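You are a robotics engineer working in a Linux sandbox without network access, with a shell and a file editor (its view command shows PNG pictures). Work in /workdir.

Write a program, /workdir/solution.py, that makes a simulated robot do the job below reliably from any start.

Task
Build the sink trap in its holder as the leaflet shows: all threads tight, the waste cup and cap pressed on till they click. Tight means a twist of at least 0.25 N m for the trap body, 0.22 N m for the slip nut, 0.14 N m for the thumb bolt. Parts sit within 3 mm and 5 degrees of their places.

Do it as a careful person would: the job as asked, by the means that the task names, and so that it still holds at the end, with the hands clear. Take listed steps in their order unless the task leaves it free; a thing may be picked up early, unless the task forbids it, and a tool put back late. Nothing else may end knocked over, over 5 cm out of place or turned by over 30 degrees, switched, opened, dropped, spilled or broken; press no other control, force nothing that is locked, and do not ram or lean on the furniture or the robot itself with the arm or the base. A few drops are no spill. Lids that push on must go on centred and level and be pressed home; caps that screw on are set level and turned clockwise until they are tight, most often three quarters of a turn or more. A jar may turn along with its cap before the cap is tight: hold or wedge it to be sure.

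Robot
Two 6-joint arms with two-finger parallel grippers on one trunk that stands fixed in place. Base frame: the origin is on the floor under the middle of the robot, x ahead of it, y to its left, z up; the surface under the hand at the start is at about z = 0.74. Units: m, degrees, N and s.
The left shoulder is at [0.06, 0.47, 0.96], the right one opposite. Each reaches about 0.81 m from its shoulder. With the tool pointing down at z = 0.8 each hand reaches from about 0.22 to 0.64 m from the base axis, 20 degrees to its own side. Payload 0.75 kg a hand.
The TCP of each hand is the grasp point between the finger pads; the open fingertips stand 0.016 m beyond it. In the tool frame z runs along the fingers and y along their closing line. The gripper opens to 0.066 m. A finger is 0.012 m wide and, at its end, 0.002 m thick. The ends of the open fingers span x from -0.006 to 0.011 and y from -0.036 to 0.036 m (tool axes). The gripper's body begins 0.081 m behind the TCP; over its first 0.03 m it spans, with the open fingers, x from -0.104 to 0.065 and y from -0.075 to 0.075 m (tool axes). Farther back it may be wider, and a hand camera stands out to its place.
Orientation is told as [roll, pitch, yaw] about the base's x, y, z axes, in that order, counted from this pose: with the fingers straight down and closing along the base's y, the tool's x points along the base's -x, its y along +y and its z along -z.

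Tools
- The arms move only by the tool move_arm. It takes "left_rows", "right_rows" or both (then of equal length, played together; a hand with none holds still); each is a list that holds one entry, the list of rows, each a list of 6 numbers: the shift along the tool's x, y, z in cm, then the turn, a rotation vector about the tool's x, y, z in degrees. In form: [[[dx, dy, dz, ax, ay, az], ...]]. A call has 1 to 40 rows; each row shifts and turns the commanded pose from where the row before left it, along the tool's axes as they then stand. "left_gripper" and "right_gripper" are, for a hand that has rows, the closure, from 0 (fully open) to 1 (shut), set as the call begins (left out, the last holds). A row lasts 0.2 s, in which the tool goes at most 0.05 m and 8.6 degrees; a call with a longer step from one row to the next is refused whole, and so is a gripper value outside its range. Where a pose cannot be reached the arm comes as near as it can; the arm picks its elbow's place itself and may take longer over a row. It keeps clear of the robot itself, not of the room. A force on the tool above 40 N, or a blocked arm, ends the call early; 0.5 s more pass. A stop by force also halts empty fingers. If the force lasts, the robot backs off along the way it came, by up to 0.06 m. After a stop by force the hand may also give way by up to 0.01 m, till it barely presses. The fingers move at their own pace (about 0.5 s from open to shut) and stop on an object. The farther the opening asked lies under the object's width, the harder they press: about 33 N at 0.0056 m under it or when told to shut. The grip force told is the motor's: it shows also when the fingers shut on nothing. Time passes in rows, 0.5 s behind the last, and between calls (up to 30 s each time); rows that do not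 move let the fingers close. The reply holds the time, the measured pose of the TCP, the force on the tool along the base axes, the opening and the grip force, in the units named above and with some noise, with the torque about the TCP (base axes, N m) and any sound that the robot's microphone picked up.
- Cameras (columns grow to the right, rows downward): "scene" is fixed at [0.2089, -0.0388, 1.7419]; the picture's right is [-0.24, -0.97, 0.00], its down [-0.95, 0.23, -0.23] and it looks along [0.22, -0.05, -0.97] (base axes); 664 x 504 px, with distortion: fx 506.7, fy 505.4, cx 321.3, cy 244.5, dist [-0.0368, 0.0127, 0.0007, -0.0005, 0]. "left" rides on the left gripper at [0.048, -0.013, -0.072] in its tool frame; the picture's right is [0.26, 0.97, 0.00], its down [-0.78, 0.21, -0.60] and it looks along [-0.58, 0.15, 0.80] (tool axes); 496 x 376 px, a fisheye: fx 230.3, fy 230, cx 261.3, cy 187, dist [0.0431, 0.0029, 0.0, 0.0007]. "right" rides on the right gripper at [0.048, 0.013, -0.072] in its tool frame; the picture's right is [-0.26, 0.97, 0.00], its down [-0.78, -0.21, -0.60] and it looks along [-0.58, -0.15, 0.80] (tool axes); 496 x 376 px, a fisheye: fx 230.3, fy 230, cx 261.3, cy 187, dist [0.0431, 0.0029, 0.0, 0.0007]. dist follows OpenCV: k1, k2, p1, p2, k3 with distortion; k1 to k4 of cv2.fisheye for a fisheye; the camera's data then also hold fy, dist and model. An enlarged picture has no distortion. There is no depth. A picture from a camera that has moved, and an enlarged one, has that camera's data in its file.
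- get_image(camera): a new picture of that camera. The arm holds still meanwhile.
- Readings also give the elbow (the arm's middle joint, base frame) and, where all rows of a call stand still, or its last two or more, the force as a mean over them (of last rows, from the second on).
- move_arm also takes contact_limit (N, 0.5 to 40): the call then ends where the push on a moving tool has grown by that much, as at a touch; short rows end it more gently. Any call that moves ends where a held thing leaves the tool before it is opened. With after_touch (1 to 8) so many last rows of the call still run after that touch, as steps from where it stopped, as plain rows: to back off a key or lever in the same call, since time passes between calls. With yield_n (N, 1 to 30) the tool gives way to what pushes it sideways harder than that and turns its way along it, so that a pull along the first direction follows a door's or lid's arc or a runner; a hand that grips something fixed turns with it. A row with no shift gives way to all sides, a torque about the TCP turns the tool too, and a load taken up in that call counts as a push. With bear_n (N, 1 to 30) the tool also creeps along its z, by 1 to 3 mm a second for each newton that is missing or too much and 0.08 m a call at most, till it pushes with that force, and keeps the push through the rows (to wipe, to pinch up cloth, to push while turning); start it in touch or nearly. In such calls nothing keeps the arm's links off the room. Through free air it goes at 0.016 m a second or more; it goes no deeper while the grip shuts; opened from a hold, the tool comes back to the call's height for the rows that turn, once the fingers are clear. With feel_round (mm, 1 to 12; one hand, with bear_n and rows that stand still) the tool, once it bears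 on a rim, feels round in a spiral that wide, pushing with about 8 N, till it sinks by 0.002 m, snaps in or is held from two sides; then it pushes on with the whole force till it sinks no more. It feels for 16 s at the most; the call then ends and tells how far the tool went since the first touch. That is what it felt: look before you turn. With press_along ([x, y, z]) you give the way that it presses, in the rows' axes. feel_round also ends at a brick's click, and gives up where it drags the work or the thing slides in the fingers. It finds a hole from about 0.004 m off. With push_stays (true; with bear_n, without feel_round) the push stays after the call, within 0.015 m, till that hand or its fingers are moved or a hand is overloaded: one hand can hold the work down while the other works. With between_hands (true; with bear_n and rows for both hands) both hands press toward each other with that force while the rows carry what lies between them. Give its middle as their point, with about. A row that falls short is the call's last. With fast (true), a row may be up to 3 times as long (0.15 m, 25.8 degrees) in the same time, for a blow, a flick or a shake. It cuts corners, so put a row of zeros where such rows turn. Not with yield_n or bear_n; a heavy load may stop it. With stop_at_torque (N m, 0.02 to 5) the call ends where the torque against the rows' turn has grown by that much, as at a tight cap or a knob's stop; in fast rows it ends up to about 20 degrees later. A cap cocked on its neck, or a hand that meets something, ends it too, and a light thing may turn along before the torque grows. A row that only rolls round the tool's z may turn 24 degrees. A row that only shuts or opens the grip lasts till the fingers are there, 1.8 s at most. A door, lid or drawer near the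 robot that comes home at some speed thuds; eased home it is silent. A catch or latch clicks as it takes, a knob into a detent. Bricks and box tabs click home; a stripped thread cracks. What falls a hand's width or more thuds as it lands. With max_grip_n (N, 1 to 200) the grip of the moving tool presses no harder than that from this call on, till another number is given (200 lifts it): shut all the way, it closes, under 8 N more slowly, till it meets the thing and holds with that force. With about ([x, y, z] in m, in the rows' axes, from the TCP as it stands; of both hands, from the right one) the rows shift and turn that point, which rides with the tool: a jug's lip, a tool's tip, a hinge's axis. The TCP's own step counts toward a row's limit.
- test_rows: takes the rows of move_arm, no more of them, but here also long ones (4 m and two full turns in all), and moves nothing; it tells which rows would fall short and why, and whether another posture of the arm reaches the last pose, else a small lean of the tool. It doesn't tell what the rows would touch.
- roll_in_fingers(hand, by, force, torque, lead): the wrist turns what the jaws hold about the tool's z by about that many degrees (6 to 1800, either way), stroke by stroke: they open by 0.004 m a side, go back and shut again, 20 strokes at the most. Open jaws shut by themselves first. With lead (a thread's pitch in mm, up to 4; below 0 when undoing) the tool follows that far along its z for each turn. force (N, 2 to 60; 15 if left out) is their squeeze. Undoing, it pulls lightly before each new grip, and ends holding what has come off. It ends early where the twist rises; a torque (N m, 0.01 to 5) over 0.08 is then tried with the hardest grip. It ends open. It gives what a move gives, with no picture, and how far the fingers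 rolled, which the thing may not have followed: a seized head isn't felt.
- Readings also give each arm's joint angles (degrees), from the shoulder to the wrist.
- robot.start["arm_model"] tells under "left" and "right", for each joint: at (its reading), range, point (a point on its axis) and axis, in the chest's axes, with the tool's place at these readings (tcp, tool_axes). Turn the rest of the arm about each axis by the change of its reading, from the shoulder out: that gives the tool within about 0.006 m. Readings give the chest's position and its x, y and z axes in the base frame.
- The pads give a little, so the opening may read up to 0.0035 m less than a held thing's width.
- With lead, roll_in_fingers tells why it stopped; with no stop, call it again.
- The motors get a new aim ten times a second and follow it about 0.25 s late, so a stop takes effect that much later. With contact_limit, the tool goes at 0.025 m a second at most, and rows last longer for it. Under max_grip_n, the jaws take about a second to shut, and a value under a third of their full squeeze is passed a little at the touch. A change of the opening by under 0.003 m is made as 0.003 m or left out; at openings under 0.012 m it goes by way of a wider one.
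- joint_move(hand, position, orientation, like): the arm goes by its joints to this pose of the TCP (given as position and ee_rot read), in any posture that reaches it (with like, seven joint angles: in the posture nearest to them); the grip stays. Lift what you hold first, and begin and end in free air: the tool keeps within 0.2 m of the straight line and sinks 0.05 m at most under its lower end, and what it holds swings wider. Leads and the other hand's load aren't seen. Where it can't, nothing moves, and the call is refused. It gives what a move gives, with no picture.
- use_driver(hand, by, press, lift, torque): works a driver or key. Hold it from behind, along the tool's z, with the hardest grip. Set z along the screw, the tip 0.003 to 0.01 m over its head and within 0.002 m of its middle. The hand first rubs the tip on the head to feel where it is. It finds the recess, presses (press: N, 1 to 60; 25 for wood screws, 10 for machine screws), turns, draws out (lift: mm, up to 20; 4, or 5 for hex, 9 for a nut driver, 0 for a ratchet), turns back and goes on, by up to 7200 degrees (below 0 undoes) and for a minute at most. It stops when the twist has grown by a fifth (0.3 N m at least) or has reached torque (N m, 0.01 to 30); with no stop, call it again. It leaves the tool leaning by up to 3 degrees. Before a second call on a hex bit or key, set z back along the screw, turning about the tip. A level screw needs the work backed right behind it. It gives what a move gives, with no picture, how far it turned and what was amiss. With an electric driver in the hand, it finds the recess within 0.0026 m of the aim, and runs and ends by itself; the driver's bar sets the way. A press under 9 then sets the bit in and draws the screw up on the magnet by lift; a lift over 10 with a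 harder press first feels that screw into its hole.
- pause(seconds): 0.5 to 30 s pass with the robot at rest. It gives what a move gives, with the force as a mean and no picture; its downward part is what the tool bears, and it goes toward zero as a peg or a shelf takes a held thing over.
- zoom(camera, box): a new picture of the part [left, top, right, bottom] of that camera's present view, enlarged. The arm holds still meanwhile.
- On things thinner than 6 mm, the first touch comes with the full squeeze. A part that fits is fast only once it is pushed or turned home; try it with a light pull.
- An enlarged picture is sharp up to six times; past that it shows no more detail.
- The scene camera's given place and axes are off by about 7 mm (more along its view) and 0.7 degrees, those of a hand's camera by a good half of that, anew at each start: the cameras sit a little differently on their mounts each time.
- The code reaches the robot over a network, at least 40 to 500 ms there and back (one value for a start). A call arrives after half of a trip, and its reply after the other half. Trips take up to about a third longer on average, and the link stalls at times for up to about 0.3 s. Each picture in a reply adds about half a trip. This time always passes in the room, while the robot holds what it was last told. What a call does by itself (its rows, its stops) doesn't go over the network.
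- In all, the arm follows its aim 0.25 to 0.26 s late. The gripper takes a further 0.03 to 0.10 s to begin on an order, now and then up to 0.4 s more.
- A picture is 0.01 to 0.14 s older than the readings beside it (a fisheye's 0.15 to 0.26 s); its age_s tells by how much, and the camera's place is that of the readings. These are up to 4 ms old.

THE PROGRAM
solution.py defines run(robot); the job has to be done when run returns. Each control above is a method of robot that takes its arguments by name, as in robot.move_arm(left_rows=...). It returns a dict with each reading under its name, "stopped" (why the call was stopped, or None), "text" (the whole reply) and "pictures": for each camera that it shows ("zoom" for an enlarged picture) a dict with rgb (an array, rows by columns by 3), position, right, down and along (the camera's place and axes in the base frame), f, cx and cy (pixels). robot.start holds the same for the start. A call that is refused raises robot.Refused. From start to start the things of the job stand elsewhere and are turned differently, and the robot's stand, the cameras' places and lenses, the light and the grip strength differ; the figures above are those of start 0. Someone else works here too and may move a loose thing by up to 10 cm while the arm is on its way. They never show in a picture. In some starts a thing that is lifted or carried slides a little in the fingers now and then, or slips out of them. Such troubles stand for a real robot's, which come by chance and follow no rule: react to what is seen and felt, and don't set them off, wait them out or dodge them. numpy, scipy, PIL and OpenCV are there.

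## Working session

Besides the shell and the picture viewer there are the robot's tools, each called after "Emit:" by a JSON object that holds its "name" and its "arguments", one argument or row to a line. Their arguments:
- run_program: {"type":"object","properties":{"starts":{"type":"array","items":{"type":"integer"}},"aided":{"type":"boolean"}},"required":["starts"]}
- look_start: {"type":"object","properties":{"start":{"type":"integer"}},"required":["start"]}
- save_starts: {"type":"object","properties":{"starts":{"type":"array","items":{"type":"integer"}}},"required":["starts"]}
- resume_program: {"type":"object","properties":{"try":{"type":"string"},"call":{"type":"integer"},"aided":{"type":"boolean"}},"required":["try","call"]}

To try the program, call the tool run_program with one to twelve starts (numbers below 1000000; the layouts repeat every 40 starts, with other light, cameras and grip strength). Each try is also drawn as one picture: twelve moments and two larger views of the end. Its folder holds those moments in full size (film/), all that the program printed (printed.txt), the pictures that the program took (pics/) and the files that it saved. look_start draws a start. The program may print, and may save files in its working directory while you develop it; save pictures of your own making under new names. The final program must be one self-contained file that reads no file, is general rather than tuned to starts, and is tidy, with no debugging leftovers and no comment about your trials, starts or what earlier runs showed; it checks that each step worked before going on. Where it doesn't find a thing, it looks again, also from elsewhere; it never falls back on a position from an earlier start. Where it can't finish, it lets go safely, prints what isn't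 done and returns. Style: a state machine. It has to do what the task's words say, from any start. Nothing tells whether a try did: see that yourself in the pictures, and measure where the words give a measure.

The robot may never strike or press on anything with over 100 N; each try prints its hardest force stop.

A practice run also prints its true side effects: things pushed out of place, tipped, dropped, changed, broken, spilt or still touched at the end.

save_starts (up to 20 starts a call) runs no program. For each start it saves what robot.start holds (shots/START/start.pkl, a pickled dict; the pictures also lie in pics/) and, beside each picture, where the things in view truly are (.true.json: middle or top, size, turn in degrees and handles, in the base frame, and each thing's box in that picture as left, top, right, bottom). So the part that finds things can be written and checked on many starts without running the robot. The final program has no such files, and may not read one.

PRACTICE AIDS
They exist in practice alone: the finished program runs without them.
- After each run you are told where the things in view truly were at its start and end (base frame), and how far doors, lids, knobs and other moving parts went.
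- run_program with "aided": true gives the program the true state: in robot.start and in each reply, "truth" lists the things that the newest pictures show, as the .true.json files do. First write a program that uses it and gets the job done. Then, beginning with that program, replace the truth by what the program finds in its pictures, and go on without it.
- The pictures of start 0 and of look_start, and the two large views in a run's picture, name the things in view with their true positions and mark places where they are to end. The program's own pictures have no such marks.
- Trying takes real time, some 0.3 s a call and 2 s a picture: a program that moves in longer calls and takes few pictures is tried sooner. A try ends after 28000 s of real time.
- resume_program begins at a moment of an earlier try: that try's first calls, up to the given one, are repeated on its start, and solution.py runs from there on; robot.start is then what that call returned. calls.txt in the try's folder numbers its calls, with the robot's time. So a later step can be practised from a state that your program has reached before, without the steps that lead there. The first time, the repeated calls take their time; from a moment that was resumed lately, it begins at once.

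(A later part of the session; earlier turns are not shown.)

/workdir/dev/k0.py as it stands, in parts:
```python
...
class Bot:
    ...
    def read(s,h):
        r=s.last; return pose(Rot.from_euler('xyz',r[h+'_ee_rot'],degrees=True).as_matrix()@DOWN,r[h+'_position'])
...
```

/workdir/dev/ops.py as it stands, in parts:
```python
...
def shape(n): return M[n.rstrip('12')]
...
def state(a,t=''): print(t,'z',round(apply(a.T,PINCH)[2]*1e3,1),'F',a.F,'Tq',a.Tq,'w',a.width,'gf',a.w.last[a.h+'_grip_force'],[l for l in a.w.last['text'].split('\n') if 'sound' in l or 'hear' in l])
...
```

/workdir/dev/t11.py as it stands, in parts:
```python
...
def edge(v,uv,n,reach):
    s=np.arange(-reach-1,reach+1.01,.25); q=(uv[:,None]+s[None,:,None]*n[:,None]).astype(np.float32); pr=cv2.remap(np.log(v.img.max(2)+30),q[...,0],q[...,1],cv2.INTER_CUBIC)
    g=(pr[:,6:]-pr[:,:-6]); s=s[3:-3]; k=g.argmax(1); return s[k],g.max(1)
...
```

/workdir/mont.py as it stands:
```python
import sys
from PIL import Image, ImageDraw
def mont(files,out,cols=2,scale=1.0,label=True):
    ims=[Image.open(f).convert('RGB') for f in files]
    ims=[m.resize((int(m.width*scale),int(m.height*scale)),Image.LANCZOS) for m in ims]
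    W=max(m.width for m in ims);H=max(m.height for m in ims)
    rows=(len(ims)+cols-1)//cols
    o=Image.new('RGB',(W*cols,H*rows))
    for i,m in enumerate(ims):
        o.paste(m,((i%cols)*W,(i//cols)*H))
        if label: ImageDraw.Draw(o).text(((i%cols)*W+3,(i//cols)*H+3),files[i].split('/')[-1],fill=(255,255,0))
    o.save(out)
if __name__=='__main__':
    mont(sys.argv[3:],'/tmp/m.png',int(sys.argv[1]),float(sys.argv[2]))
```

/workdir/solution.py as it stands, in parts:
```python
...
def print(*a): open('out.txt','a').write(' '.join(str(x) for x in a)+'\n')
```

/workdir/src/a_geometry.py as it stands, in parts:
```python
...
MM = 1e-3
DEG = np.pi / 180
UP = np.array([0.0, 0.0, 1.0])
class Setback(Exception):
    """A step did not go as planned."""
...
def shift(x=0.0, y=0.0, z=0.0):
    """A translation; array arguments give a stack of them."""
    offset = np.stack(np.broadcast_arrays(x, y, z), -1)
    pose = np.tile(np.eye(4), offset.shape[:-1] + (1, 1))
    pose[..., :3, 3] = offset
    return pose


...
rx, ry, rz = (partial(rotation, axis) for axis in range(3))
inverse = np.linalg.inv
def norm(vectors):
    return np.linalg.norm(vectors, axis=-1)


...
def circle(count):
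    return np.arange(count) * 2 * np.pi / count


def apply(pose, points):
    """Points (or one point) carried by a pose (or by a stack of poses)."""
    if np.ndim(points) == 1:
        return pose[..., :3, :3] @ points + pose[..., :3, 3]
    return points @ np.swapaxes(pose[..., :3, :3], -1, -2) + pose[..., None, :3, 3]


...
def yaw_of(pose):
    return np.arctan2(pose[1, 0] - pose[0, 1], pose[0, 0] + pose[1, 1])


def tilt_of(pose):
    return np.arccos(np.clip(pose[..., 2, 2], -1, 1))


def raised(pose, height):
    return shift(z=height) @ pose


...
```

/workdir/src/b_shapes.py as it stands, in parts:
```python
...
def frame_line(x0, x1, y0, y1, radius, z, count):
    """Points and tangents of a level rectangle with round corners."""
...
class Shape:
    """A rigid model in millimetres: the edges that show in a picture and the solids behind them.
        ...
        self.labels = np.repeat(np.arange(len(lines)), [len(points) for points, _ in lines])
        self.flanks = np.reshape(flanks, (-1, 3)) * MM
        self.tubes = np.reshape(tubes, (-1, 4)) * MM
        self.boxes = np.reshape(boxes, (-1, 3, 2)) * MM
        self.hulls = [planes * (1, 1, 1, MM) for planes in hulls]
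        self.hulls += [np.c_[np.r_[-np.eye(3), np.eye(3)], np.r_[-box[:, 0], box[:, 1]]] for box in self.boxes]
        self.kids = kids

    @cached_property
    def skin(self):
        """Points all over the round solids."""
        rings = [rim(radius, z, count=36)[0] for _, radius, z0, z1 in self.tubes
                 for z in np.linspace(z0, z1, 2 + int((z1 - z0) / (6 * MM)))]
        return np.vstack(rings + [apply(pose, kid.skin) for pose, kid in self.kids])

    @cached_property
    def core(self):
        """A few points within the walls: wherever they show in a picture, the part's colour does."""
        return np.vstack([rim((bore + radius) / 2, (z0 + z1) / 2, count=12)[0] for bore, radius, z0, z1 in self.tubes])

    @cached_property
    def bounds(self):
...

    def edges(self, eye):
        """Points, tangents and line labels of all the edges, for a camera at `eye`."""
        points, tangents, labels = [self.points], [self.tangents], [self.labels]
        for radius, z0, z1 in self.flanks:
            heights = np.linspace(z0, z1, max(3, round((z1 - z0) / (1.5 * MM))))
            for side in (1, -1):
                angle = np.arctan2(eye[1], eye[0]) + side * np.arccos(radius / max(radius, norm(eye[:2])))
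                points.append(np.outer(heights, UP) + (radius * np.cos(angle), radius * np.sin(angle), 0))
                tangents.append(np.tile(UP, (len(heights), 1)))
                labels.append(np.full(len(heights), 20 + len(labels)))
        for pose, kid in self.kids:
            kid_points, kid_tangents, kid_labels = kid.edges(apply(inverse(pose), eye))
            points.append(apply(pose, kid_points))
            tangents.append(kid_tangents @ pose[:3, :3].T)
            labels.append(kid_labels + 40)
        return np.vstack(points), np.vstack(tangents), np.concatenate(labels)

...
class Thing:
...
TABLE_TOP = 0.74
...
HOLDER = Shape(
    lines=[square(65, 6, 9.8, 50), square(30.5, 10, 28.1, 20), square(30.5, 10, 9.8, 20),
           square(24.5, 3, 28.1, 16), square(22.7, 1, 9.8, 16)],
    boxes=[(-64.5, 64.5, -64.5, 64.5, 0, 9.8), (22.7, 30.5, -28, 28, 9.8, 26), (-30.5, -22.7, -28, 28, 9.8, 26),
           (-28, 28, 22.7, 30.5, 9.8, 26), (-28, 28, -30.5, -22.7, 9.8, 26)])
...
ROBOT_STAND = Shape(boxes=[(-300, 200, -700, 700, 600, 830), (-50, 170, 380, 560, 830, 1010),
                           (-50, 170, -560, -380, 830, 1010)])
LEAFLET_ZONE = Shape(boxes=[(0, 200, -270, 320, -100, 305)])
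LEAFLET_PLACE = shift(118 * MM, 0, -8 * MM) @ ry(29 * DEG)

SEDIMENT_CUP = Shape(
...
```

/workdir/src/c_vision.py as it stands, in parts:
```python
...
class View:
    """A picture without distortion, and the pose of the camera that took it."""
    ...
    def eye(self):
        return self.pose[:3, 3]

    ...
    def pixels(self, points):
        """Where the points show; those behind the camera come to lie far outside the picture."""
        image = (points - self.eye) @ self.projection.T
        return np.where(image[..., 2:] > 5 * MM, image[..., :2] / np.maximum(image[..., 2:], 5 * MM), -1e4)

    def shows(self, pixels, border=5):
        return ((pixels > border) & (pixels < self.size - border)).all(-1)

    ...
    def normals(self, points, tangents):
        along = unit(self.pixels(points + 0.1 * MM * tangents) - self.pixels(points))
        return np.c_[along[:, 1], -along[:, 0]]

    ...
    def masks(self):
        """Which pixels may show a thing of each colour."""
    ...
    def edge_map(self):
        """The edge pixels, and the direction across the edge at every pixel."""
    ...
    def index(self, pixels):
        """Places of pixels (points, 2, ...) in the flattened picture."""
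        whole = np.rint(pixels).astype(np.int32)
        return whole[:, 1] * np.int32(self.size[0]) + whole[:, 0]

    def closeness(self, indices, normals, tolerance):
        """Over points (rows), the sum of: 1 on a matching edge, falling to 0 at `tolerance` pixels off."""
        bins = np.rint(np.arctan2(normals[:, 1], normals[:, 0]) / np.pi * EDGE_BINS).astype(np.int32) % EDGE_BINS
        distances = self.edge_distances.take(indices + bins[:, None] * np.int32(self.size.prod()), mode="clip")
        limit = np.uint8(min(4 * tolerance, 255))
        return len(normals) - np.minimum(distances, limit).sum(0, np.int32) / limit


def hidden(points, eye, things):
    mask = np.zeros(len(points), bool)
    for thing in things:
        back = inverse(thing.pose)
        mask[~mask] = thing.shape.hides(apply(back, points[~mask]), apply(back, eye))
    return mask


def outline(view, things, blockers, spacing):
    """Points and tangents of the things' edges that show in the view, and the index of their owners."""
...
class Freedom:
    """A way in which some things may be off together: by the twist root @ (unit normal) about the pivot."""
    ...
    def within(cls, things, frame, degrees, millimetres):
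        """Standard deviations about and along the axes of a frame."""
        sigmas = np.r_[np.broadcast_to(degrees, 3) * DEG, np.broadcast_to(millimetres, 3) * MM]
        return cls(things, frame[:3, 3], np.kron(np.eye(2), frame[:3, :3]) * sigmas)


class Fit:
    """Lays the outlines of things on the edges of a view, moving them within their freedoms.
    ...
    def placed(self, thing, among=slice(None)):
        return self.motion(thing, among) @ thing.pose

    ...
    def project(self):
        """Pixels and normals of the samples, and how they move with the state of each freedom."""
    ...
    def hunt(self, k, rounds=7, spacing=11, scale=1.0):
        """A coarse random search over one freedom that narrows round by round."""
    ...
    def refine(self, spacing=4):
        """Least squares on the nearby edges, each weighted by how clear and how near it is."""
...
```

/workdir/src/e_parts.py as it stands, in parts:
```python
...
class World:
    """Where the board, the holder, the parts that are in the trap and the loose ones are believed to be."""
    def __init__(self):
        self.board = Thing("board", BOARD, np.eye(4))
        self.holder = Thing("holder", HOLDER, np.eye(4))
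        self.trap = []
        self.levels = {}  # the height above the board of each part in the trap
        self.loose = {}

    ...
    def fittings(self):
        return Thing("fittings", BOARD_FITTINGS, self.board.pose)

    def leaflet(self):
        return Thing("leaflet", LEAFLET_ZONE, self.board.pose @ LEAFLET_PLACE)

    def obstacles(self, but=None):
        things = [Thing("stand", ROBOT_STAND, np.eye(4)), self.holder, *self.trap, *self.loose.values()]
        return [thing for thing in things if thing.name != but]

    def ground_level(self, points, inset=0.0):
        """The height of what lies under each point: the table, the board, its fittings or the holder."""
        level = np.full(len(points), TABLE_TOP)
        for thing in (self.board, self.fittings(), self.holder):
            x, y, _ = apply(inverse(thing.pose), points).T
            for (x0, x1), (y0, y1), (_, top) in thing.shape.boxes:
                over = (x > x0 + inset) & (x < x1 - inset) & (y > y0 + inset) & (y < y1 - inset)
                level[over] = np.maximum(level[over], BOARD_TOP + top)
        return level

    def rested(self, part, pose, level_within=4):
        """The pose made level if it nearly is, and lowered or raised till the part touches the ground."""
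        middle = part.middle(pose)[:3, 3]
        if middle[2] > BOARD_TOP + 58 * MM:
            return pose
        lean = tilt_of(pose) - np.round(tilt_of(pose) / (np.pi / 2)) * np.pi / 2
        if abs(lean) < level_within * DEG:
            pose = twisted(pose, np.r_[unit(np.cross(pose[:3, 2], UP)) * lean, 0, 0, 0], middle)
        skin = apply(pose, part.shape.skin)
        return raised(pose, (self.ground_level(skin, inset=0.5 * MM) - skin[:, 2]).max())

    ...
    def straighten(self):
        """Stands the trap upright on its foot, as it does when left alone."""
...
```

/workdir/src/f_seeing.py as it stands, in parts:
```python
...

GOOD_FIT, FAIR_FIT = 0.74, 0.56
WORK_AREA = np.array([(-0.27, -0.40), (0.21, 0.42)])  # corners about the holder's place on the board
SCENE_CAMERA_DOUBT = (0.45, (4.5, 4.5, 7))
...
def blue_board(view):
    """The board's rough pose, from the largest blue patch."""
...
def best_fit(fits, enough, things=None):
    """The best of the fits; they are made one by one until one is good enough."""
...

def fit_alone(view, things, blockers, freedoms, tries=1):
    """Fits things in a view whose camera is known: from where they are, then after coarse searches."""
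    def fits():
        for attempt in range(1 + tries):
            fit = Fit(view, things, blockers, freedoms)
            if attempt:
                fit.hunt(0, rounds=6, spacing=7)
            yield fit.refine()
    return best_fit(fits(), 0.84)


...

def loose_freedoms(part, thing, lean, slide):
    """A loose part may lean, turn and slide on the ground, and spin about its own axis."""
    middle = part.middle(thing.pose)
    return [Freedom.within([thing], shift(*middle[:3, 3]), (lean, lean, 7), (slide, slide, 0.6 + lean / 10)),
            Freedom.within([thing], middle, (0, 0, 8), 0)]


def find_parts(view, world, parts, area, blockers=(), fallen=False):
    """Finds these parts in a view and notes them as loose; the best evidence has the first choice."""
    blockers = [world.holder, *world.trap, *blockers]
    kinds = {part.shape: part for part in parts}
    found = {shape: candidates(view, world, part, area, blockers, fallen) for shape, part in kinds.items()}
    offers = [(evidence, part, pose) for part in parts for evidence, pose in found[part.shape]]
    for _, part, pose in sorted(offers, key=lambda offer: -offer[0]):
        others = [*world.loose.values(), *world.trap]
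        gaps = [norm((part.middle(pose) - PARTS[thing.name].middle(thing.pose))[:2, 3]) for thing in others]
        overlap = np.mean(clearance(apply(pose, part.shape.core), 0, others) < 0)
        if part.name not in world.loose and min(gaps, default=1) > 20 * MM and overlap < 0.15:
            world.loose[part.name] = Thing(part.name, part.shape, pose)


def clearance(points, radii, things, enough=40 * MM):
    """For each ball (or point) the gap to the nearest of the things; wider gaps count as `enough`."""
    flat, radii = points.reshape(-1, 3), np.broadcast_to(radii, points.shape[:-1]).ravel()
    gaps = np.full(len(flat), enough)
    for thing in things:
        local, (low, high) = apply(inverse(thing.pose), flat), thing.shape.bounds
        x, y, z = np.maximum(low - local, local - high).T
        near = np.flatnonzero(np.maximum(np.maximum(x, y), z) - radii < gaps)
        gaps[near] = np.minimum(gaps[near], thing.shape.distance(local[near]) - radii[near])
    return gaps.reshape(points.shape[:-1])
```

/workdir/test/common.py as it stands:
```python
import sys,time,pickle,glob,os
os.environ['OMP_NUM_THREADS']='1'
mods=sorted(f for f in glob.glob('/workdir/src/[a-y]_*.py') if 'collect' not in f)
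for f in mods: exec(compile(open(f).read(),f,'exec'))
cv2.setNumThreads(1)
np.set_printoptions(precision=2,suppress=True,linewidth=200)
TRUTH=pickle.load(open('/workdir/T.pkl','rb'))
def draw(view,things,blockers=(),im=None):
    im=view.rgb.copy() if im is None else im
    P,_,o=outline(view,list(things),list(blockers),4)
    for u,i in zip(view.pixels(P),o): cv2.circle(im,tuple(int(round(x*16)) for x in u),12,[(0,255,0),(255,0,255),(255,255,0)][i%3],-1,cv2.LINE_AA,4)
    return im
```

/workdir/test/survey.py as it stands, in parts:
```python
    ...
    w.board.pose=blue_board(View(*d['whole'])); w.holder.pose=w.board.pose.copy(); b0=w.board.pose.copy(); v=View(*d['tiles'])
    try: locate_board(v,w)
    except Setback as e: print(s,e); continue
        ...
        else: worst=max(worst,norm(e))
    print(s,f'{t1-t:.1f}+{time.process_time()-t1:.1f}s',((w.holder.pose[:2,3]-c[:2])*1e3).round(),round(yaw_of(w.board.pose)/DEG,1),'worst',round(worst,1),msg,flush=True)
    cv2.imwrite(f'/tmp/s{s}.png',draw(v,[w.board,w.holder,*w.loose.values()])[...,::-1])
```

View /tmp/m.png

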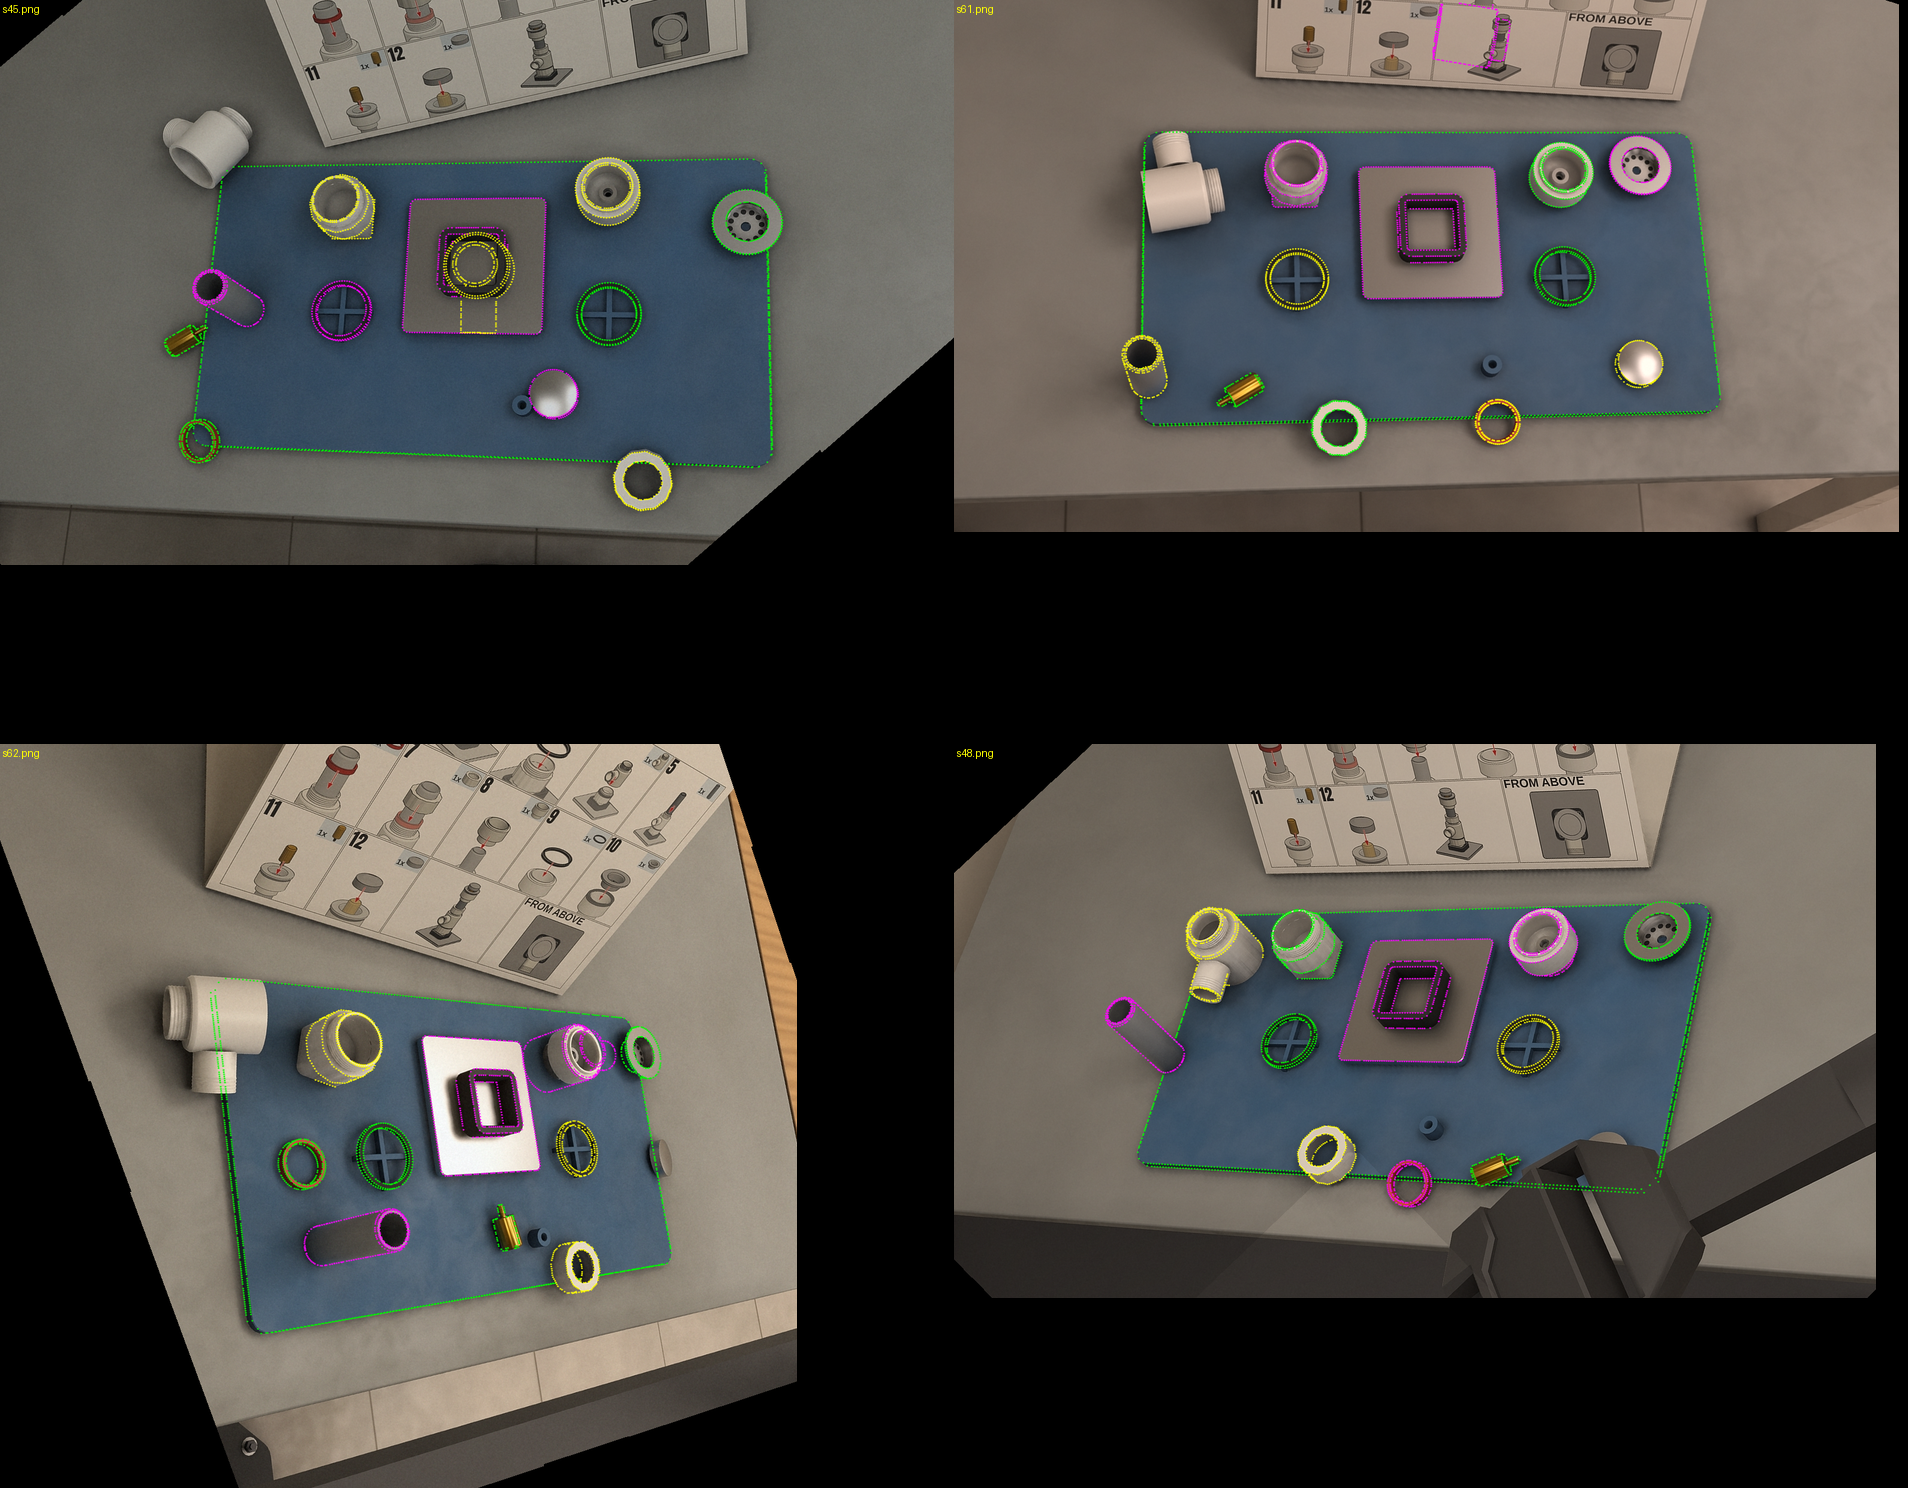

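```bash
cd /workdir && python3 - <<'E'
import pickle,numpy as np
T=pickle.load(open('T.pkl','rb'))
print(T[5]['trap body'])
for n in ['trap body','dip tube','waste cap','red washer','slip nut','thumb bolt','waste strainer','sediment cup','waste cup']:
    rows=[]
    for s in range(40):
        c=np.array(T[s]['trap holder']['centre'])
        if n not in T[s]: rows.append((s,None)); continue
        t=T[s][n]; p=(np.array(t['centre'])-c)*1e3
        rows.append((p[0],p[1],t['tilt']))
    a=np.array([r for r in rows if r[1] is not None])
    print(n,'x',a[:,0].min().round(),a[:,0].max().round(),'y',a[:,1].min().round(),a[:,1].max().round(),'tilts',sorted(a[:,2].astype(int).tolist()))
E
```

```text
{'name': 'trap body', 'centre': [0.628, 0.263, 0.768], 'size': [0.056, 0.086, 0.068], 'yaw': 17.0, 'tilt': 109, 'foot_top_z': [0.718, 0.817]}
trap body x 9.0 157.0 y 167.0 296.0 tilts [0, 0, 0, 0, 0, 0, 0, 79, 80, 90, 90, 90, 90, 90, 90, 90, 90, 90, 90, 90, 90, 90, 90, 90, 90, 90, 90, 90, 90, 90, 90, 90, 90, 90, 90, 90, 99, 108, 109, 113]
dip tube x -171.0 -18.0 y -124.0 335.0 tilts [0, 0, 0, 0, 0, 0, 0, 0, 0, 0, 0, 0, 0, 0, 0, 0, 0, 0, 0, 0, 0, 0, 0, 0, 0, 0, 0, 0, 0, 0, 0, 0, 0, 0, 0, 0, 90, 90, 90, 90]
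waste cap x -184.0 -21.0 y -279.0 -4.0 tilts [0, 0, 0, 0, 0, 0, 0, 0, 0, 0, 0, 0, 0, 0, 0, 0, 0, 0, 0, 0, 0, 0, 0, 0, 0, 0, 0, 0, 0, 14, 15, 16, 17, 17, 18, 18, 19, 19, 19, 23]
red washer x -189.0 -48.0 y -184.0 263.0 tilts [0, 0, 0, 0, 0, 0, 0, 0, 0, 0, 0, 0, 0, 0, 0, 0, 0, 0, 0, 0, 0, 0, 0, 0, 0, 0, 0, 14, 15, 15, 15, 18, 18, 18, 18, 19, 20, 20, 23, 24]
slip nut x -191.0 -112.0 y -177.0 274.0 tilts [0, 0, 0, 0, 0, 0, 0, 0, 0, 0, 0, 0, 0, 0, 0, 0, 0, 0, 0, 0, 0, 0, 0, 0, 0, 0, 2, 11, 12, 12, 12, 14, 14, 15, 15, 15, 15, 15, 17, 18]
thumb bolt x -222.0 1.0 y -324.0 280.0 tilts [89, 89, 89, 90, 90, 90, 90, 90, 90, 90, 90, 90, 90, 90, 90, 90, 90, 90, 90, 90, 90, 90, 90, 90, 90, 90, 90, 90, 90, 90, 90, 90, 90, 91, 91, 91, 92, 113, 114, 122]
waste strainer x 12.0 170.0 y -279.0 -206.0 tilts [0, 0, 0, 0, 0, 0, 0, 0, 0, 0, 0, 0, 0, 0, 0, 0, 0, 0, 0, 0, 0, 0, 0, 0, 0, 0, 0, 0, 0, 0, 0, 15, 15, 15, 17, 18, 21, 24, 24, 25]
sediment cup x 31.0 132.0 y 119.0 258.0 tilts [0, 0, 0, 0, 0, 0, 0, 0, 0, 0, 0, 0, 0, 0, 0, 0, 0, 0, 0, 0, 0, 0, 0, 0, 0, 0, 0, 0, 0, 0, 0, 0, 0, 0, 0, 0, 0, 0, 0, 12]
waste cup x 29.0 78.0 y -185.0 -121.0 tilts [0, 0, 0, 0, 0, 0, 0, 0, 0, 0, 0, 0, 0, 0, 0, 0, 0, 0, 0, 0, 0, 0, 0, 0, 0, 0, 0, 0, 0, 0, 0, 0, 0, 0, 0, 0, 0, 0, 0, 0]
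```

```bash
cd /workdir && python3 - <<'E'
import pickle,numpy as np,glob,json
T=pickle.load(open('T.pkl','rb'))
for s in range(40):
    t=T[s].get('sink trap leaflet')
    if t: c=np.array(T[s]['trap holder']['centre']); print(s,((np.array(t['centre'])-c)*1e3).round(),t['size'],t['yaw'],t['tilt'],t['foot_top_z'])
E
python3 - <<'E'
import pickle,cv2
ims=[]
for s in (48,62,50,43):
    d=pickle.load(open(f'/workdir/runs/031_start{s}/survey.pkl','rb')); cv2.imwrite(f'/tmp/w{s}.png',d['whole'][0][...,::-1])
E
python3 mont.py 2 1 /tmp/w48.png /tmp/w62.png /tmp/w50.png /tmp/w43.png
```

```text
6 [234.  71. 111.] [0.42, 0.193, 0.265] -86.0 0 [0.74, 1.005]
7 [248. -15. 111.] [0.42, 0.193, 0.265] -83.0 0 [0.74, 1.005]
9 [238. -43. 111.] [0.42, 0.193, 0.265] -94.0 0 [0.74, 1.005]
10 [233.  75. 111.] [0.42, 0.193, 0.265] -89.0 0 [0.74, 1.005]
12 [251.  31. 111.] [0.42, 0.193, 0.265] -85.0 0 [0.74, 1.005]
13 [221. -63. 111.] [0.42, 0.193, 0.265] -91.0 0 [0.74, 1.005]
16 [252. -26. 111.] [0.42, 0.193, 0.265] -94.0 0 [0.74, 1.005]
17 [241. 100. 111.] [0.42, 0.193, 0.265] -87.0 0 [0.74, 1.005]
18 [267. -32. 111.] [0.42, 0.193, 0.265] -84.0 0 [0.74, 1.005]
20 [223. -10. 111.] [0.42, 0.193, 0.265] -90.0 0 [0.74, 1.005]
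22 [248.  40. 111.] [0.42, 0.193, 0.265] -98.0 0 [0.74, 1.005]
23 [244. -27. 111.] [0.42, 0.193, 0.265] -95.0 0 [0.74, 1.005]
24 [220.   0. 111.] [0.42, 0.193, 0.265] -90.0 0 [0.74, 1.005]
27 [247. -24. 111.] [0.42, 0.193, 0.265] -83.0 0 [0.74, 1.005]
34 [266. -33. 111.] [0.42, 0.193, 0.265] -88.0 0 [0.74, 1.005]
35 [255. -36. 111.] [0.42, 0.193, 0.265] -91.0 0 [0.74, 1.005]
36 [250. -58. 111.] [0.42, 0.193, 0.265] -85.0 0 [0.74, 1.005]
38 [240. 114. 111.] [0.42, 0.193, 0.265] -85.0 0 [0.74, 1.005]
39 [260.  22. 111.] [0.42, 0.193, 0.265] -87.0 0 [0.74, 1.005]
```

View /tmp/m.png

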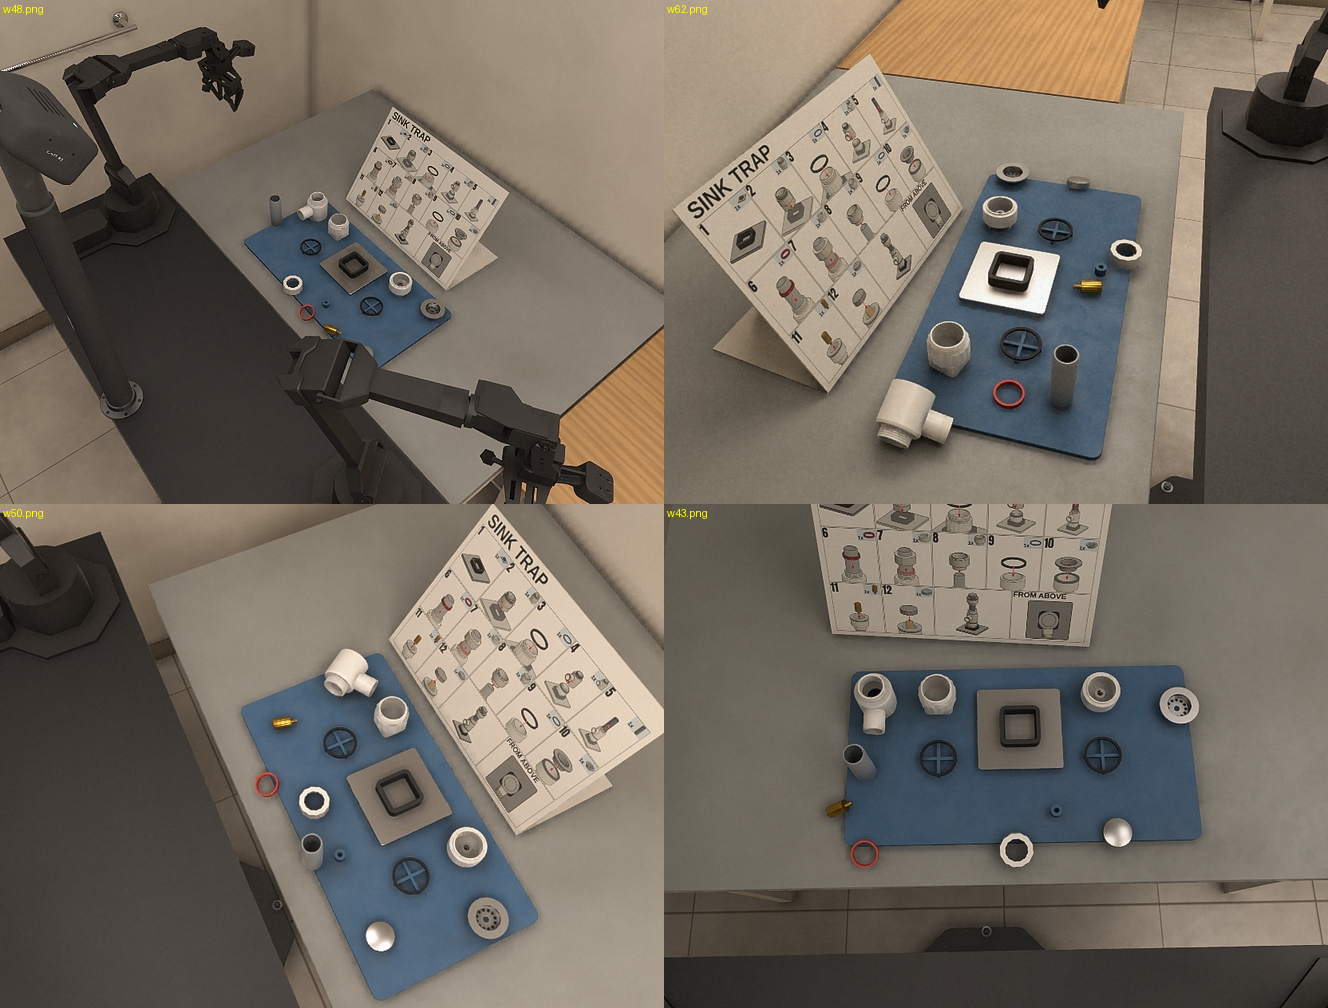

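```bash
cd /workdir && python3 - <<'E'
import re
p='src/b_shapes.py'; s=open(p).read()
s=s.replace('''LEAFLET_ZONE = Shape(boxes=[(0, 200, -270, 320, -100, 305)])
LEAFLET_PLACE = shift(118 * MM, 0, -8 * MM) @ ry(29 * DEG)
''','''LEAFLET = Shape(lines=[frame_line(0, 297, -210, 210, 0.5, 0, 80)], boxes=[(0, 297, -210, 210, -12, -1)])
LEAFLET_PLACE = shift(145 * MM, 0, -7 * MM) @ ry(-63 * DEG)
''')
open(p,'w').write(s)

p='src/e_parts.py'; s=open(p).read()
s=s.replace('''        self.holder = Thing("holder", HOLDER, np.eye(4))
''','''        self.holder = Thing("holder", HOLDER, np.eye(4))
        self.leaflet = Thing("leaflet", LEAFLET, np.eye(4))
''')
s=s.replace('''    def leaflet(self):
        return Thing("leaflet", LEAFLET_ZONE, self.board.pose @ LEAFLET_PLACE)

''','')
s=s.replace('''Thing("stand", ROBOT_STAND, np.eye(4)), self.holder, *self.trap''','''Thing("stand", ROBOT_STAND, np.eye(4)), self.leaflet, self.holder, *self.trap''')
s=s.replace('''    def ground_level(self, points, inset=0.0):
        """The height of what lies under each point: the table, the board, its fittings or the holder."""
        level = np.full(len(points), TABLE_TOP)
        for thing in (self.board, self.fittings(), self.holder):
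''','''    def ground_level(self, points, inset=0.0, fittings=True):
        """The height of what lies under each point: the table, the board, the holder or the board's fittings."""
        level = np.full(len(points), TABLE_TOP)
        for thing in [self.board, self.holder] + [self.fittings()] * fittings:
''')
s=s.replace('''        return raised(pose, (self.ground_level(skin, inset=0.5 * MM) - skin[:, 2]).max())''',
'''        return raised(pose, (self.ground_level(skin, 0.5 * MM, fittings=part.joining == "drop") - skin[:, 2]).max())''')
open(p,'w').write(s)

p='src/f_seeing.py'; s=open(p).read()
a=s.index('def fit_alone'); b=s.index('def loose_freedoms')
s=s[:a]+'''def fit_alone(view, things, blockers, freedoms, starts=((0, 0),), scale=1.0):
    """Fits things in a view whose camera is known: where they are, then by coarse searches from the starts."""
    def fits():
        yield Fit(view, things, blockers, freedoms).refine()
        for start in starts:
            fit = Fit(view, things, blockers, freedoms)
            fit.state[0, 3:5] = start
            fit.hunt(0, rounds=6, spacing=9, scale=scale)
            yield fit.refine()
    return best_fit(fits(), SURE_FIT)


def grid(xs, ys):
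    """All pairs, those nearest to the origin first."""
    pairs = np.stack(np.meshgrid(xs, ys), -1).reshape(-1, 2)
    return pairs[np.argsort(norm(pairs), kind="stable")]


def locate_board(view, world):
    """Fits the board in a scene view, and mends the view's camera pose by it."""
    freedoms = [Freedom.within([world.board], view.pose, *SCENE_CAMERA_DOUBT),
                Freedom.within([world.board], world.board.pose, (0, 0, 2), (10, 10, 0))]

    def fits():
        for _ in range(4):
            fit = Fit(view, [world.board], [], freedoms)
            for k, scale in ((1, 1.0), (0, 1.2), (1, 0.2), (0, 0.4)):
                fit.hunt(k, rounds=5, spacing=20, scale=scale)
            yield fit.refine().refine()

    fit = best_fit(fits(), GOOD_FIT)
    if fit.quality() < FAIR_FIT:
        raise Setback("the board's outline is not clear")
    world.board.pose = fit.placed(world.board, slice(1, None))
    view.pose = inverse(fit.motion(world.board, slice(1))) @ view.pose


def locate_holder(view, world):
    """Fits the holder, and moves what stands in it along."""
    world.straighten()
    holder = world.holder
    fit = fit_alone(view, [holder], world.trap, [Freedom.within([holder], holder.pose, (0, 0, 2), (4, 4, 0))])
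    if fit.quality() < GOOD_FIT:
        anywhere = Freedom.within([holder, *world.trap], holder.pose, (0, 0, 25), (40, 40, 0))
        fit = best_fit([fit, fit_alone(view, [holder], world.trap, [anywhere], grid(*[range(-3, 4)] * 2), 0.6)], 1)
    if fit.quality() < FAIR_FIT:
        raise Setback("the holder is not in sight")
    motion = fit.motion(holder)
    for thing in (holder, *world.trap):
        thing.pose = motion @ thing.pose


def locate_leaflet(view, world):
    """Fits the leaflet that leans behind the board; unseen, it is taken to be right at the board's edge."""
    world.leaflet.pose = world.board.pose @ LEAFLET_PLACE
    behind = Freedom.within([world.leaflet], shift(*world.leaflet.pose[:3, 3]), (0.3, 1, 8), (25, 25, 1))
    fit = fit_alone(view, [world.leaflet], [], [behind], grid([0], range(-5, 6)), 0.7)
    world.leaflet.pose = fit.placed(world.leaflet) if fit.quality() > FAIR_FIT else shift(-0.03) @ world.leaflet.pose


def rest_turns(part, any_way):
    """The orientations in which a part is usually found, or all in which it can rest."""
    yaws = rz(circle(16))
    turns = list(yaws[:16 // part.sides] if part.sides else yaws[:1]) if part.stands or any_way else []
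    if part.height < 25 * MM and (part.joining != "drop" or any_way):
        turns += list(rz(circle(6)) @ ry(17 * DEG))
    if any_way and not part.reversible:
        turns += [turn @ rx(np.pi) for turn in turns]
    for roll in part.lying or ((0,) if any_way and part.height > 15 * MM else ()):
        for lean in (90, 110, 76) if any_way else (90,):
            turns += list(yaws[:8 if part.reversible and lean == 90 else 16] @ ry(lean * DEG) @ rz(roll * DEG))
    centred = np.array(turns) @ shift(z=-part.height / 2)
    return raised(centred, -apply(centred, part.shape.skin)[..., 2].min(1))


def free_spots(view, world, part, area, blockers):
    """Points on the ground in an area where the view shows edges and the part's colour, and nothing known."""
    pixel = norm(apply(world.board.pose, np.r_[area.mean(0), 0]) - view.eye) / view.focal
    window = int(norm(np.subtract(*part.shape.bounds)) / pixel)
    busy, tinted = (cv2.blur(image.astype(np.float32), (window, window))
                    for image in (view.edge_map[0], view.masks[part.colour]))
    spots = np.mgrid[area[0, 0]:area[1, 0]:4 * pixel, area[0, 1]:area[1, 1]:4 * pixel].reshape(2, -1).T
    spots = apply(world.board.pose, np.c_[spots, np.zeros(len(spots))])
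    spots[:, 2] = world.ground_level(spots, fittings=False)
    middles = spots + UP * min(part.height / 2, 25 * MM)
    seen = view.pixels(middles)
    places = view.index(seen)
    likely = np.flatnonzero(view.shows(seen, window / 4) & (busy.take(places, mode="clip") > 1.2 / window)
                            & (tinted.take(places, mode="clip") > 0.04))
    likely = likely[~hidden(middles[likely], view.eye, blockers)]
    return spots[likely], places[likely], pixel


def scan(view, world, part, area, blockers, any_way):
    """Slides the part's outline over an area of the table; gives the likeliest poses, the best first."""
    spots, places, pixel = free_spots(view, world, part, area, blockers)
    size = max(0.16 * pixel * view.focal, 50 * MM)
    cells = np.floor((spots[:, :2] - spots[:, :2].min(0, initial=1)) / size) @ (1, 1000)
    turns, found = rest_turns(part, any_way), []
    for cell in np.unique(cells):
        members, moves = spots[cells == cell], places[cells == cell]
        middle = np.argmin(norm(members - members.mean(0)))
        for turn in turns:
            pose = shift(*members[middle]) @ turn
            points, tangents, _ = outline(view, [Thing(part.name, part.shape, pose)], [], 8 * MM / pixel)
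            edges, core = (view.index(view.pixels(p))[:, None] + (moves - moves[middle])
                           for p in (points, apply(pose, part.shape.core[::2])))
            score = view.closeness(edges, view.normals(points, tangents), 7) - 0.4 * len(points)
            score[view.masks[part.colour].take(core, mode="clip").mean(0) < 0.35] = 0
            for _ in range(2):
                best = score.argmax()
                if score[best] > 0:
                    found.append((score[best], shift(*members[best]) @ turn))
                score[(abs(members - members[best]) < 25 * MM).all(1)] = 0
    return [pose for _, pose in sorted(found, key=lambda entry: -entry[0])]


def fit_loose(view, world, part, pose, blockers):
    """Fits a loose part from a rough pose; gives quality and pose. A level rest is believed sooner."""
    thing, found = Thing(part.name, part.shape, pose), [(0.0, pose)]
    for lean, starts, penalty in ((8, [(0, 0)], 1.0), (6, [], 0.04), (0.7, [], 0.0)):
        thing.pose = world.rested(part, thing.pose, level_within=4 if lean > 1 else 25)
        fit = fit_alone(view, [thing], blockers, loose_freedoms(part, thing, lean, 2.5), starts)
        thing.pose = fit.placed(thing)
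        if fit.quality() < FAIR_FIT - 0.1:
            break
        if shows_colour(view, part, thing.pose, blockers):
            found.append((fit.quality() - penalty, thing.pose))
    return max(found, key=lambda entry: entry[0])


def shows_colour(view, part, pose, blockers):
    """Whether most of the part is in sight, and has its colour there."""
    core = apply(pose, part.shape.core)
    seen = core[view.shows(view.pixels(core)) & ~hidden(core, view.eye, blockers)]
    return len(seen) > 0.4 * len(core) and view.masks[part.colour].take(view.index(view.pixels(seen))).mean() > 0.45


'''+s[b:]
a=s.index('def find_parts'); b=s.index('def clearance')
s=s[:a]+'''def find_part(view, world, part, area, blockers, any_way):
    """The quality and the pose of the best fit of a part in an area, apart from all that is known."""
    known = [*world.loose.values(), *world.trap]
    blockers = [world.leaflet, world.holder, *known, *blockers]
    solid = [Thing(t.name, t.shape.filled, t.pose) for t in known]
    tried, best = [], (0.0, None)
    for pose in scan(view, world, part, area, blockers + solid, any_way):
        middle = part.middle(pose)[:3, 3]
        if sum(norm(middle - other) < 20 * MM for other in tried) < 2 + 2 * any_way:
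            tried.append(middle)
            quality, pose = fit_loose(view, world, part, pose, blockers)
            if quality > best[0] and np.mean(clearance(apply(pose, part.shape.core), 0, solid) < 0) < 0.15:
                best = quality, pose
        if len(tried) == 8 + 6 * any_way or best[0] > SURE_FIT:
            break
    return best


def find_parts(view, world, parts, area, blockers=()):
    """Notes the parts that a view shows as loose: first the clear ones, the most telling shapes leading."""
    parts = sorted(parts, key=lambda part: (part.colour == "pale", -len(part.shape.points)))
    for any_way, bar in ((False, SURE_FIT), (True, FAIR_FIT + 0.08)):
        for part in parts:
            if part.name not in world.loose:
                quality, pose = find_part(view, world, part, area, blockers, any_way)
                DBG(part.name, any_way, quality)
                if quality > bar:
                    world.loose[part.name] = Thing(part.name, part.shape, pose)


'''+s[b:]
s=s.replace('GOOD_FIT, FAIR_FIT = 0.74, 0.56','SURE_FIT, GOOD_FIT, FAIR_FIT = 0.8, 0.74, 0.56')
open(p,'w').write(s)

p='src/b_shapes.py'; s=open(p).read()
s=s.replace('''    def edges(self, eye):''','''    @cached_property
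    def filled(self):
        """The shape without its bores."""
        return Shape(tubes=self.tubes * (0, 1, 1, 1) / MM, kids=self.kids)

    def edges(self, eye):''')
open(p,'w').write(s)

p='test/survey.py'; s=open(p).read()
s=s.replace("try: locate_board(v,w)","log=[]; DBG=lambda n,a,q: log.append(f'{n[-6:]}{\"*\" if a else \"\"} {q:.2f}')\n    try: locate_board(v,w); w.holder.pose=w.board.pose; locate_holder(v,w); locate_leaflet(v,w)")
s=s.replace("'worst',round(worst,1),msg,","'worst',round(worst,1),'LF',((w.leaflet.pose[:2,3]-w.holder.pose[:2,3])*1e3).round(),round(yaw_of(w.leaflet.pose)/DEG),msg,'\\n    ',' '.join(log),")
s=s.replace("[w.board,w.holder,","[w.board,w.holder,w.leaflet,")
open(p,'w').write(s)
E
time python3 test/survey.py
```

```text
0 0.9+8.0s [ 0. -6.] -0.4 worst 2.6 LF [162. -36.] 0  
     g ring 0.90 washer 0.88 g ring 0.89 b bolt 0.84 p body 0.86 p tube 0.89 te cup 0.81 nt cup 0.85 ip nut 0.88 rainer 0.89 te cap 0.90
7 0.6+8.8s [-12.   2.] -0.5 worst 1.2 LF [169. -31.] 7  
     g ring 0.89 washer 0.89 g ring 0.88 b bolt 0.83 p body 0.86 p tube 0.85 te cup 0.85 nt cup 0.87 ip nut 0.88 rainer 0.88 te cap 0.89
41 0.7+7.7s [10. 25.] 0.3 worst 2.5 LF [182.  14.] -12  
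     g ring 0.89 washer 0.90 g ring 0.89 b bolt 0.80 p body 0.82 p tube 0.85 te cup 0.84 nt cup 0.83 ip nut 0.88 rainer 0.88 te cap 0.87 b bolt* 0.80
42 0.5+7.0s [-1.  2.] -0.1 worst 0.8 LF [136.  72.] -2  waste cap [-1.  1.  2.] tilt 0/17; 
     g ring 0.89 washer 0.89 g ring 0.89 b bolt 0.82 p body 0.81 p tube 0.85 te cup 0.83 nt cup 0.86 ip nut 0.89 rainer 0.90 te cap 0.81
43 0.6+7.4s [-3. -6.] -0.4 worst 0.7 LF [160.  90.] -5  slip nut [-1. -0.  2.] tilt 0/14; 
     g ring 0.89 washer 0.84 g ring 0.88 b bolt 0.68 p body 0.81 p tube 0.83 te cup 0.83 nt cup 0.83 ip nut 0.83 rainer 0.88 te cap 0.86 b bolt* 0.78
45 0.5+17.1s [-2. -3.] -0.2 worst 1.7 LF [170. -46.] 12  slip nut [-2.  0.  3.] tilt 0/12; 
     g ring 0.87 washer 0.85 g ring 0.89 b bolt 0.78 p body 0.69 p tube 0.83 te cup 0.81 nt cup 0.85 ip nut 0.88 rainer 0.89 te cap 0.89 b bolt* 0.77 p body* 0.82
46 0.7+18.7s [14. -0.] 0.2 worst 1.7 LF [140.  65.] 4  
     g ring 0.89 washer 0.85 g ring 0.89 b bolt 0.86 p body 0.78 p tube 0.82 te cup 0.81 nt cup 0.84 ip nut 0.85 rainer 0.88 te cap 0.89 p body* 0.78
48 0.4+17.2s [-0.  4.] 0.2 worst 1.4 LF [155.  15.] -1  upper sealing ring [ -0. 250.   0.] tilt 0/0; waste cap [237. 488.  -0.] tilt 0/0; 
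     g ring 0.89 washer 0.85 g ring 0.89 b bolt 0.81 p body 0.79 p tube 0.85 te cup 0.84 nt cup 0.87 ip nut 0.88 rainer 0.87 te cap 0.89 p body* 0.79
49 0.4+11.4s [-7. -4.] 0.4 worst 2.4 LF [143. -36.] -3  
     g ring 0.89 washer 0.89 g ring 0.89 b bolt 0.76 p body 0.81 p tube 0.81 te cup 0.80 nt cup 0.82 ip nut 0.88 rainer 0.88 te cap 0.89 b bolt* 0.78 te cup* 0.80
50 0.6+22.4s [-5. -5.] 0.7 worst 1.9 LF [138.  75.] 2  waste cup [3. 2. 1.] tilt 180/0; waste strainer [ 2.  0. 10.] tilt 36/0; 
     g ring 0.89 washer 0.76 g ring 0.89 b bolt 0.79 p body 0.76 p tube 0.85 te cup 0.78 nt cup 0.83 ip nut 0.88 rainer 0.87 te cap 0.88 washer* 0.85 b bolt* 0.79 p body* 0.78 te cup* 0.82
58 0.6+24.1s [0. 1.] 0.2 worst 1.0 LF [175. -39.] 7  trap body [ 4. 16. -4.] tilt 99/80; 
     g ring 0.89 washer 0.84 g ring 0.89 b bolt 0.74 p body 0.67 p tube 0.81 te cup 0.81 nt cup 0.83 ip nut 0.88 rainer 0.83 te cap 0.82 b bolt* 0.74 p body* 0.72
61 0.5+21.6s [1. 2.] 0.7 worst 1.2 LF [153. -48.] -2  trap body [-5.  5.  2.] tilt 103/90; 
     g ring 0.88 washer 0.83 g ring 0.88 b bolt 0.76 p body 0.59 p tube 0.81 te cup 0.75 nt cup 0.82 ip nut 0.84 rainer 0.88 te cap 0.89 b bolt* 0.78 p body* 0.65 te cup* 0.75
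62 1.0+28.0s [-12.  -3.] -0.1 worst 0.8 LF [162.  49.] -8  trap body [  -5. -383.   14.] tilt 179/108; waste cap [-1.  5.  1.] tilt 161/19; 
     g ring 0.90 washer 0.67 g ring 0.89 b bolt 0.78 p body 0.69 p tube 0.79 te cup 0.82 nt cup 0.84 ip nut 0.86 rainer 0.87 te cap 0.77 washer* 0.89 b bolt* 0.80 p body* 0.77 p tube* 0.79 te cap* 0.85
71 0.7+24.6s [-2. -9.] -0.4 worst 2.1 LF [149.  93.] -6  waste cup [ 4. -1.  1.] tilt 180/0; 
     g ring 0.89 washer 0.89 g ring 0.89 b bolt 0.79 p body 0.74 p tube 0.84 te cup 0.78 nt cup 0.82 ip nut 0.89 rainer 0.89 te cap 0.88 b bolt* 0.79 p body* 0.74 te cup* 0.82
real	3m54.907s
user	3m52.883s
sys	0m1.868s
```

```bash
cd /workdir && cat > test/crop.py <<'E'
exec(open('/workdir/test/common.py').read())
DBG=lambda *a:None
out=[]
for s in sys.argv[2:]:
    s=int(s); d=pickle.load(open(glob.glob(f'/workdir/runs/*_start{s}/survey.pkl')[0],'rb')); w=World()
    w.board.pose=blue_board(View(*d['whole'])); v=View(*d['tiles']); locate_board(v,w); w.holder.pose=w.board.pose; locate_holder(v,w); locate_leaflet(v,w)
    p=PARTS[sys.argv[1]]; T=TRUTH[s%40]; c=np.array(T['trap holder']['centre']); m=np.array(T[p.name]['centre'])[:2]-c[:2]
    area=np.array([m-.03,m+.03]); q,pose=find_part(v,w,p,area,[],True)
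    th=Thing(p.name,p.shape,pose); fit=Fit(v,[th],[],loose_freedoms(p,th,1,.5)).refine(); px,_,_=fit.project()
    cc=v.pixels(p.middle(pose)[:3,3]).astype(int); x0,y0=np.maximum(cc-110,0); im=cv2.resize(v.rgb[y0:y0+220,x0:x0+220],None,fx=2.5,fy=2.5,interpolation=cv2.INTER_CUBIC)
    for u,wt in zip(px,fit.weights): cv2.circle(im,tuple(int(x*16) for x in ((u-(x0,y0)+.5)*2.5-.5)),24,(0,255,0) if wt>.7 else (255,255,0) if wt>.4 else (255,0,0),-1,cv2.LINE_AA,4)
    cv2.imwrite(f'/tmp/c{s}.png',im[...,::-1]); print(s,q,tilt_of(pose)/DEG,T[p.name]['tilt'],len(px))
E
python3 test/crop.py 'trap body' 61 62 58 71 46 50 && python3 mont.py 3 1 /tmp/c61.png /tmp/c62.png /tmp/c58.png /tmp/c71.png /tmp/c46.png /tmp/c50.png
```

```text
61 0.8407601679316808 90.20981934896356 90 237
62 0.7388465359602442 106.91354507270302 108 297
58 0.7431484008161893 79.01424949775641 80 329
71 0.727584670152114 75.23020511938903 79 289
46 0.7647964508143978 91.01347854394773 90 280
50 0.7773127743623227 91.00334474724671 90 306
```

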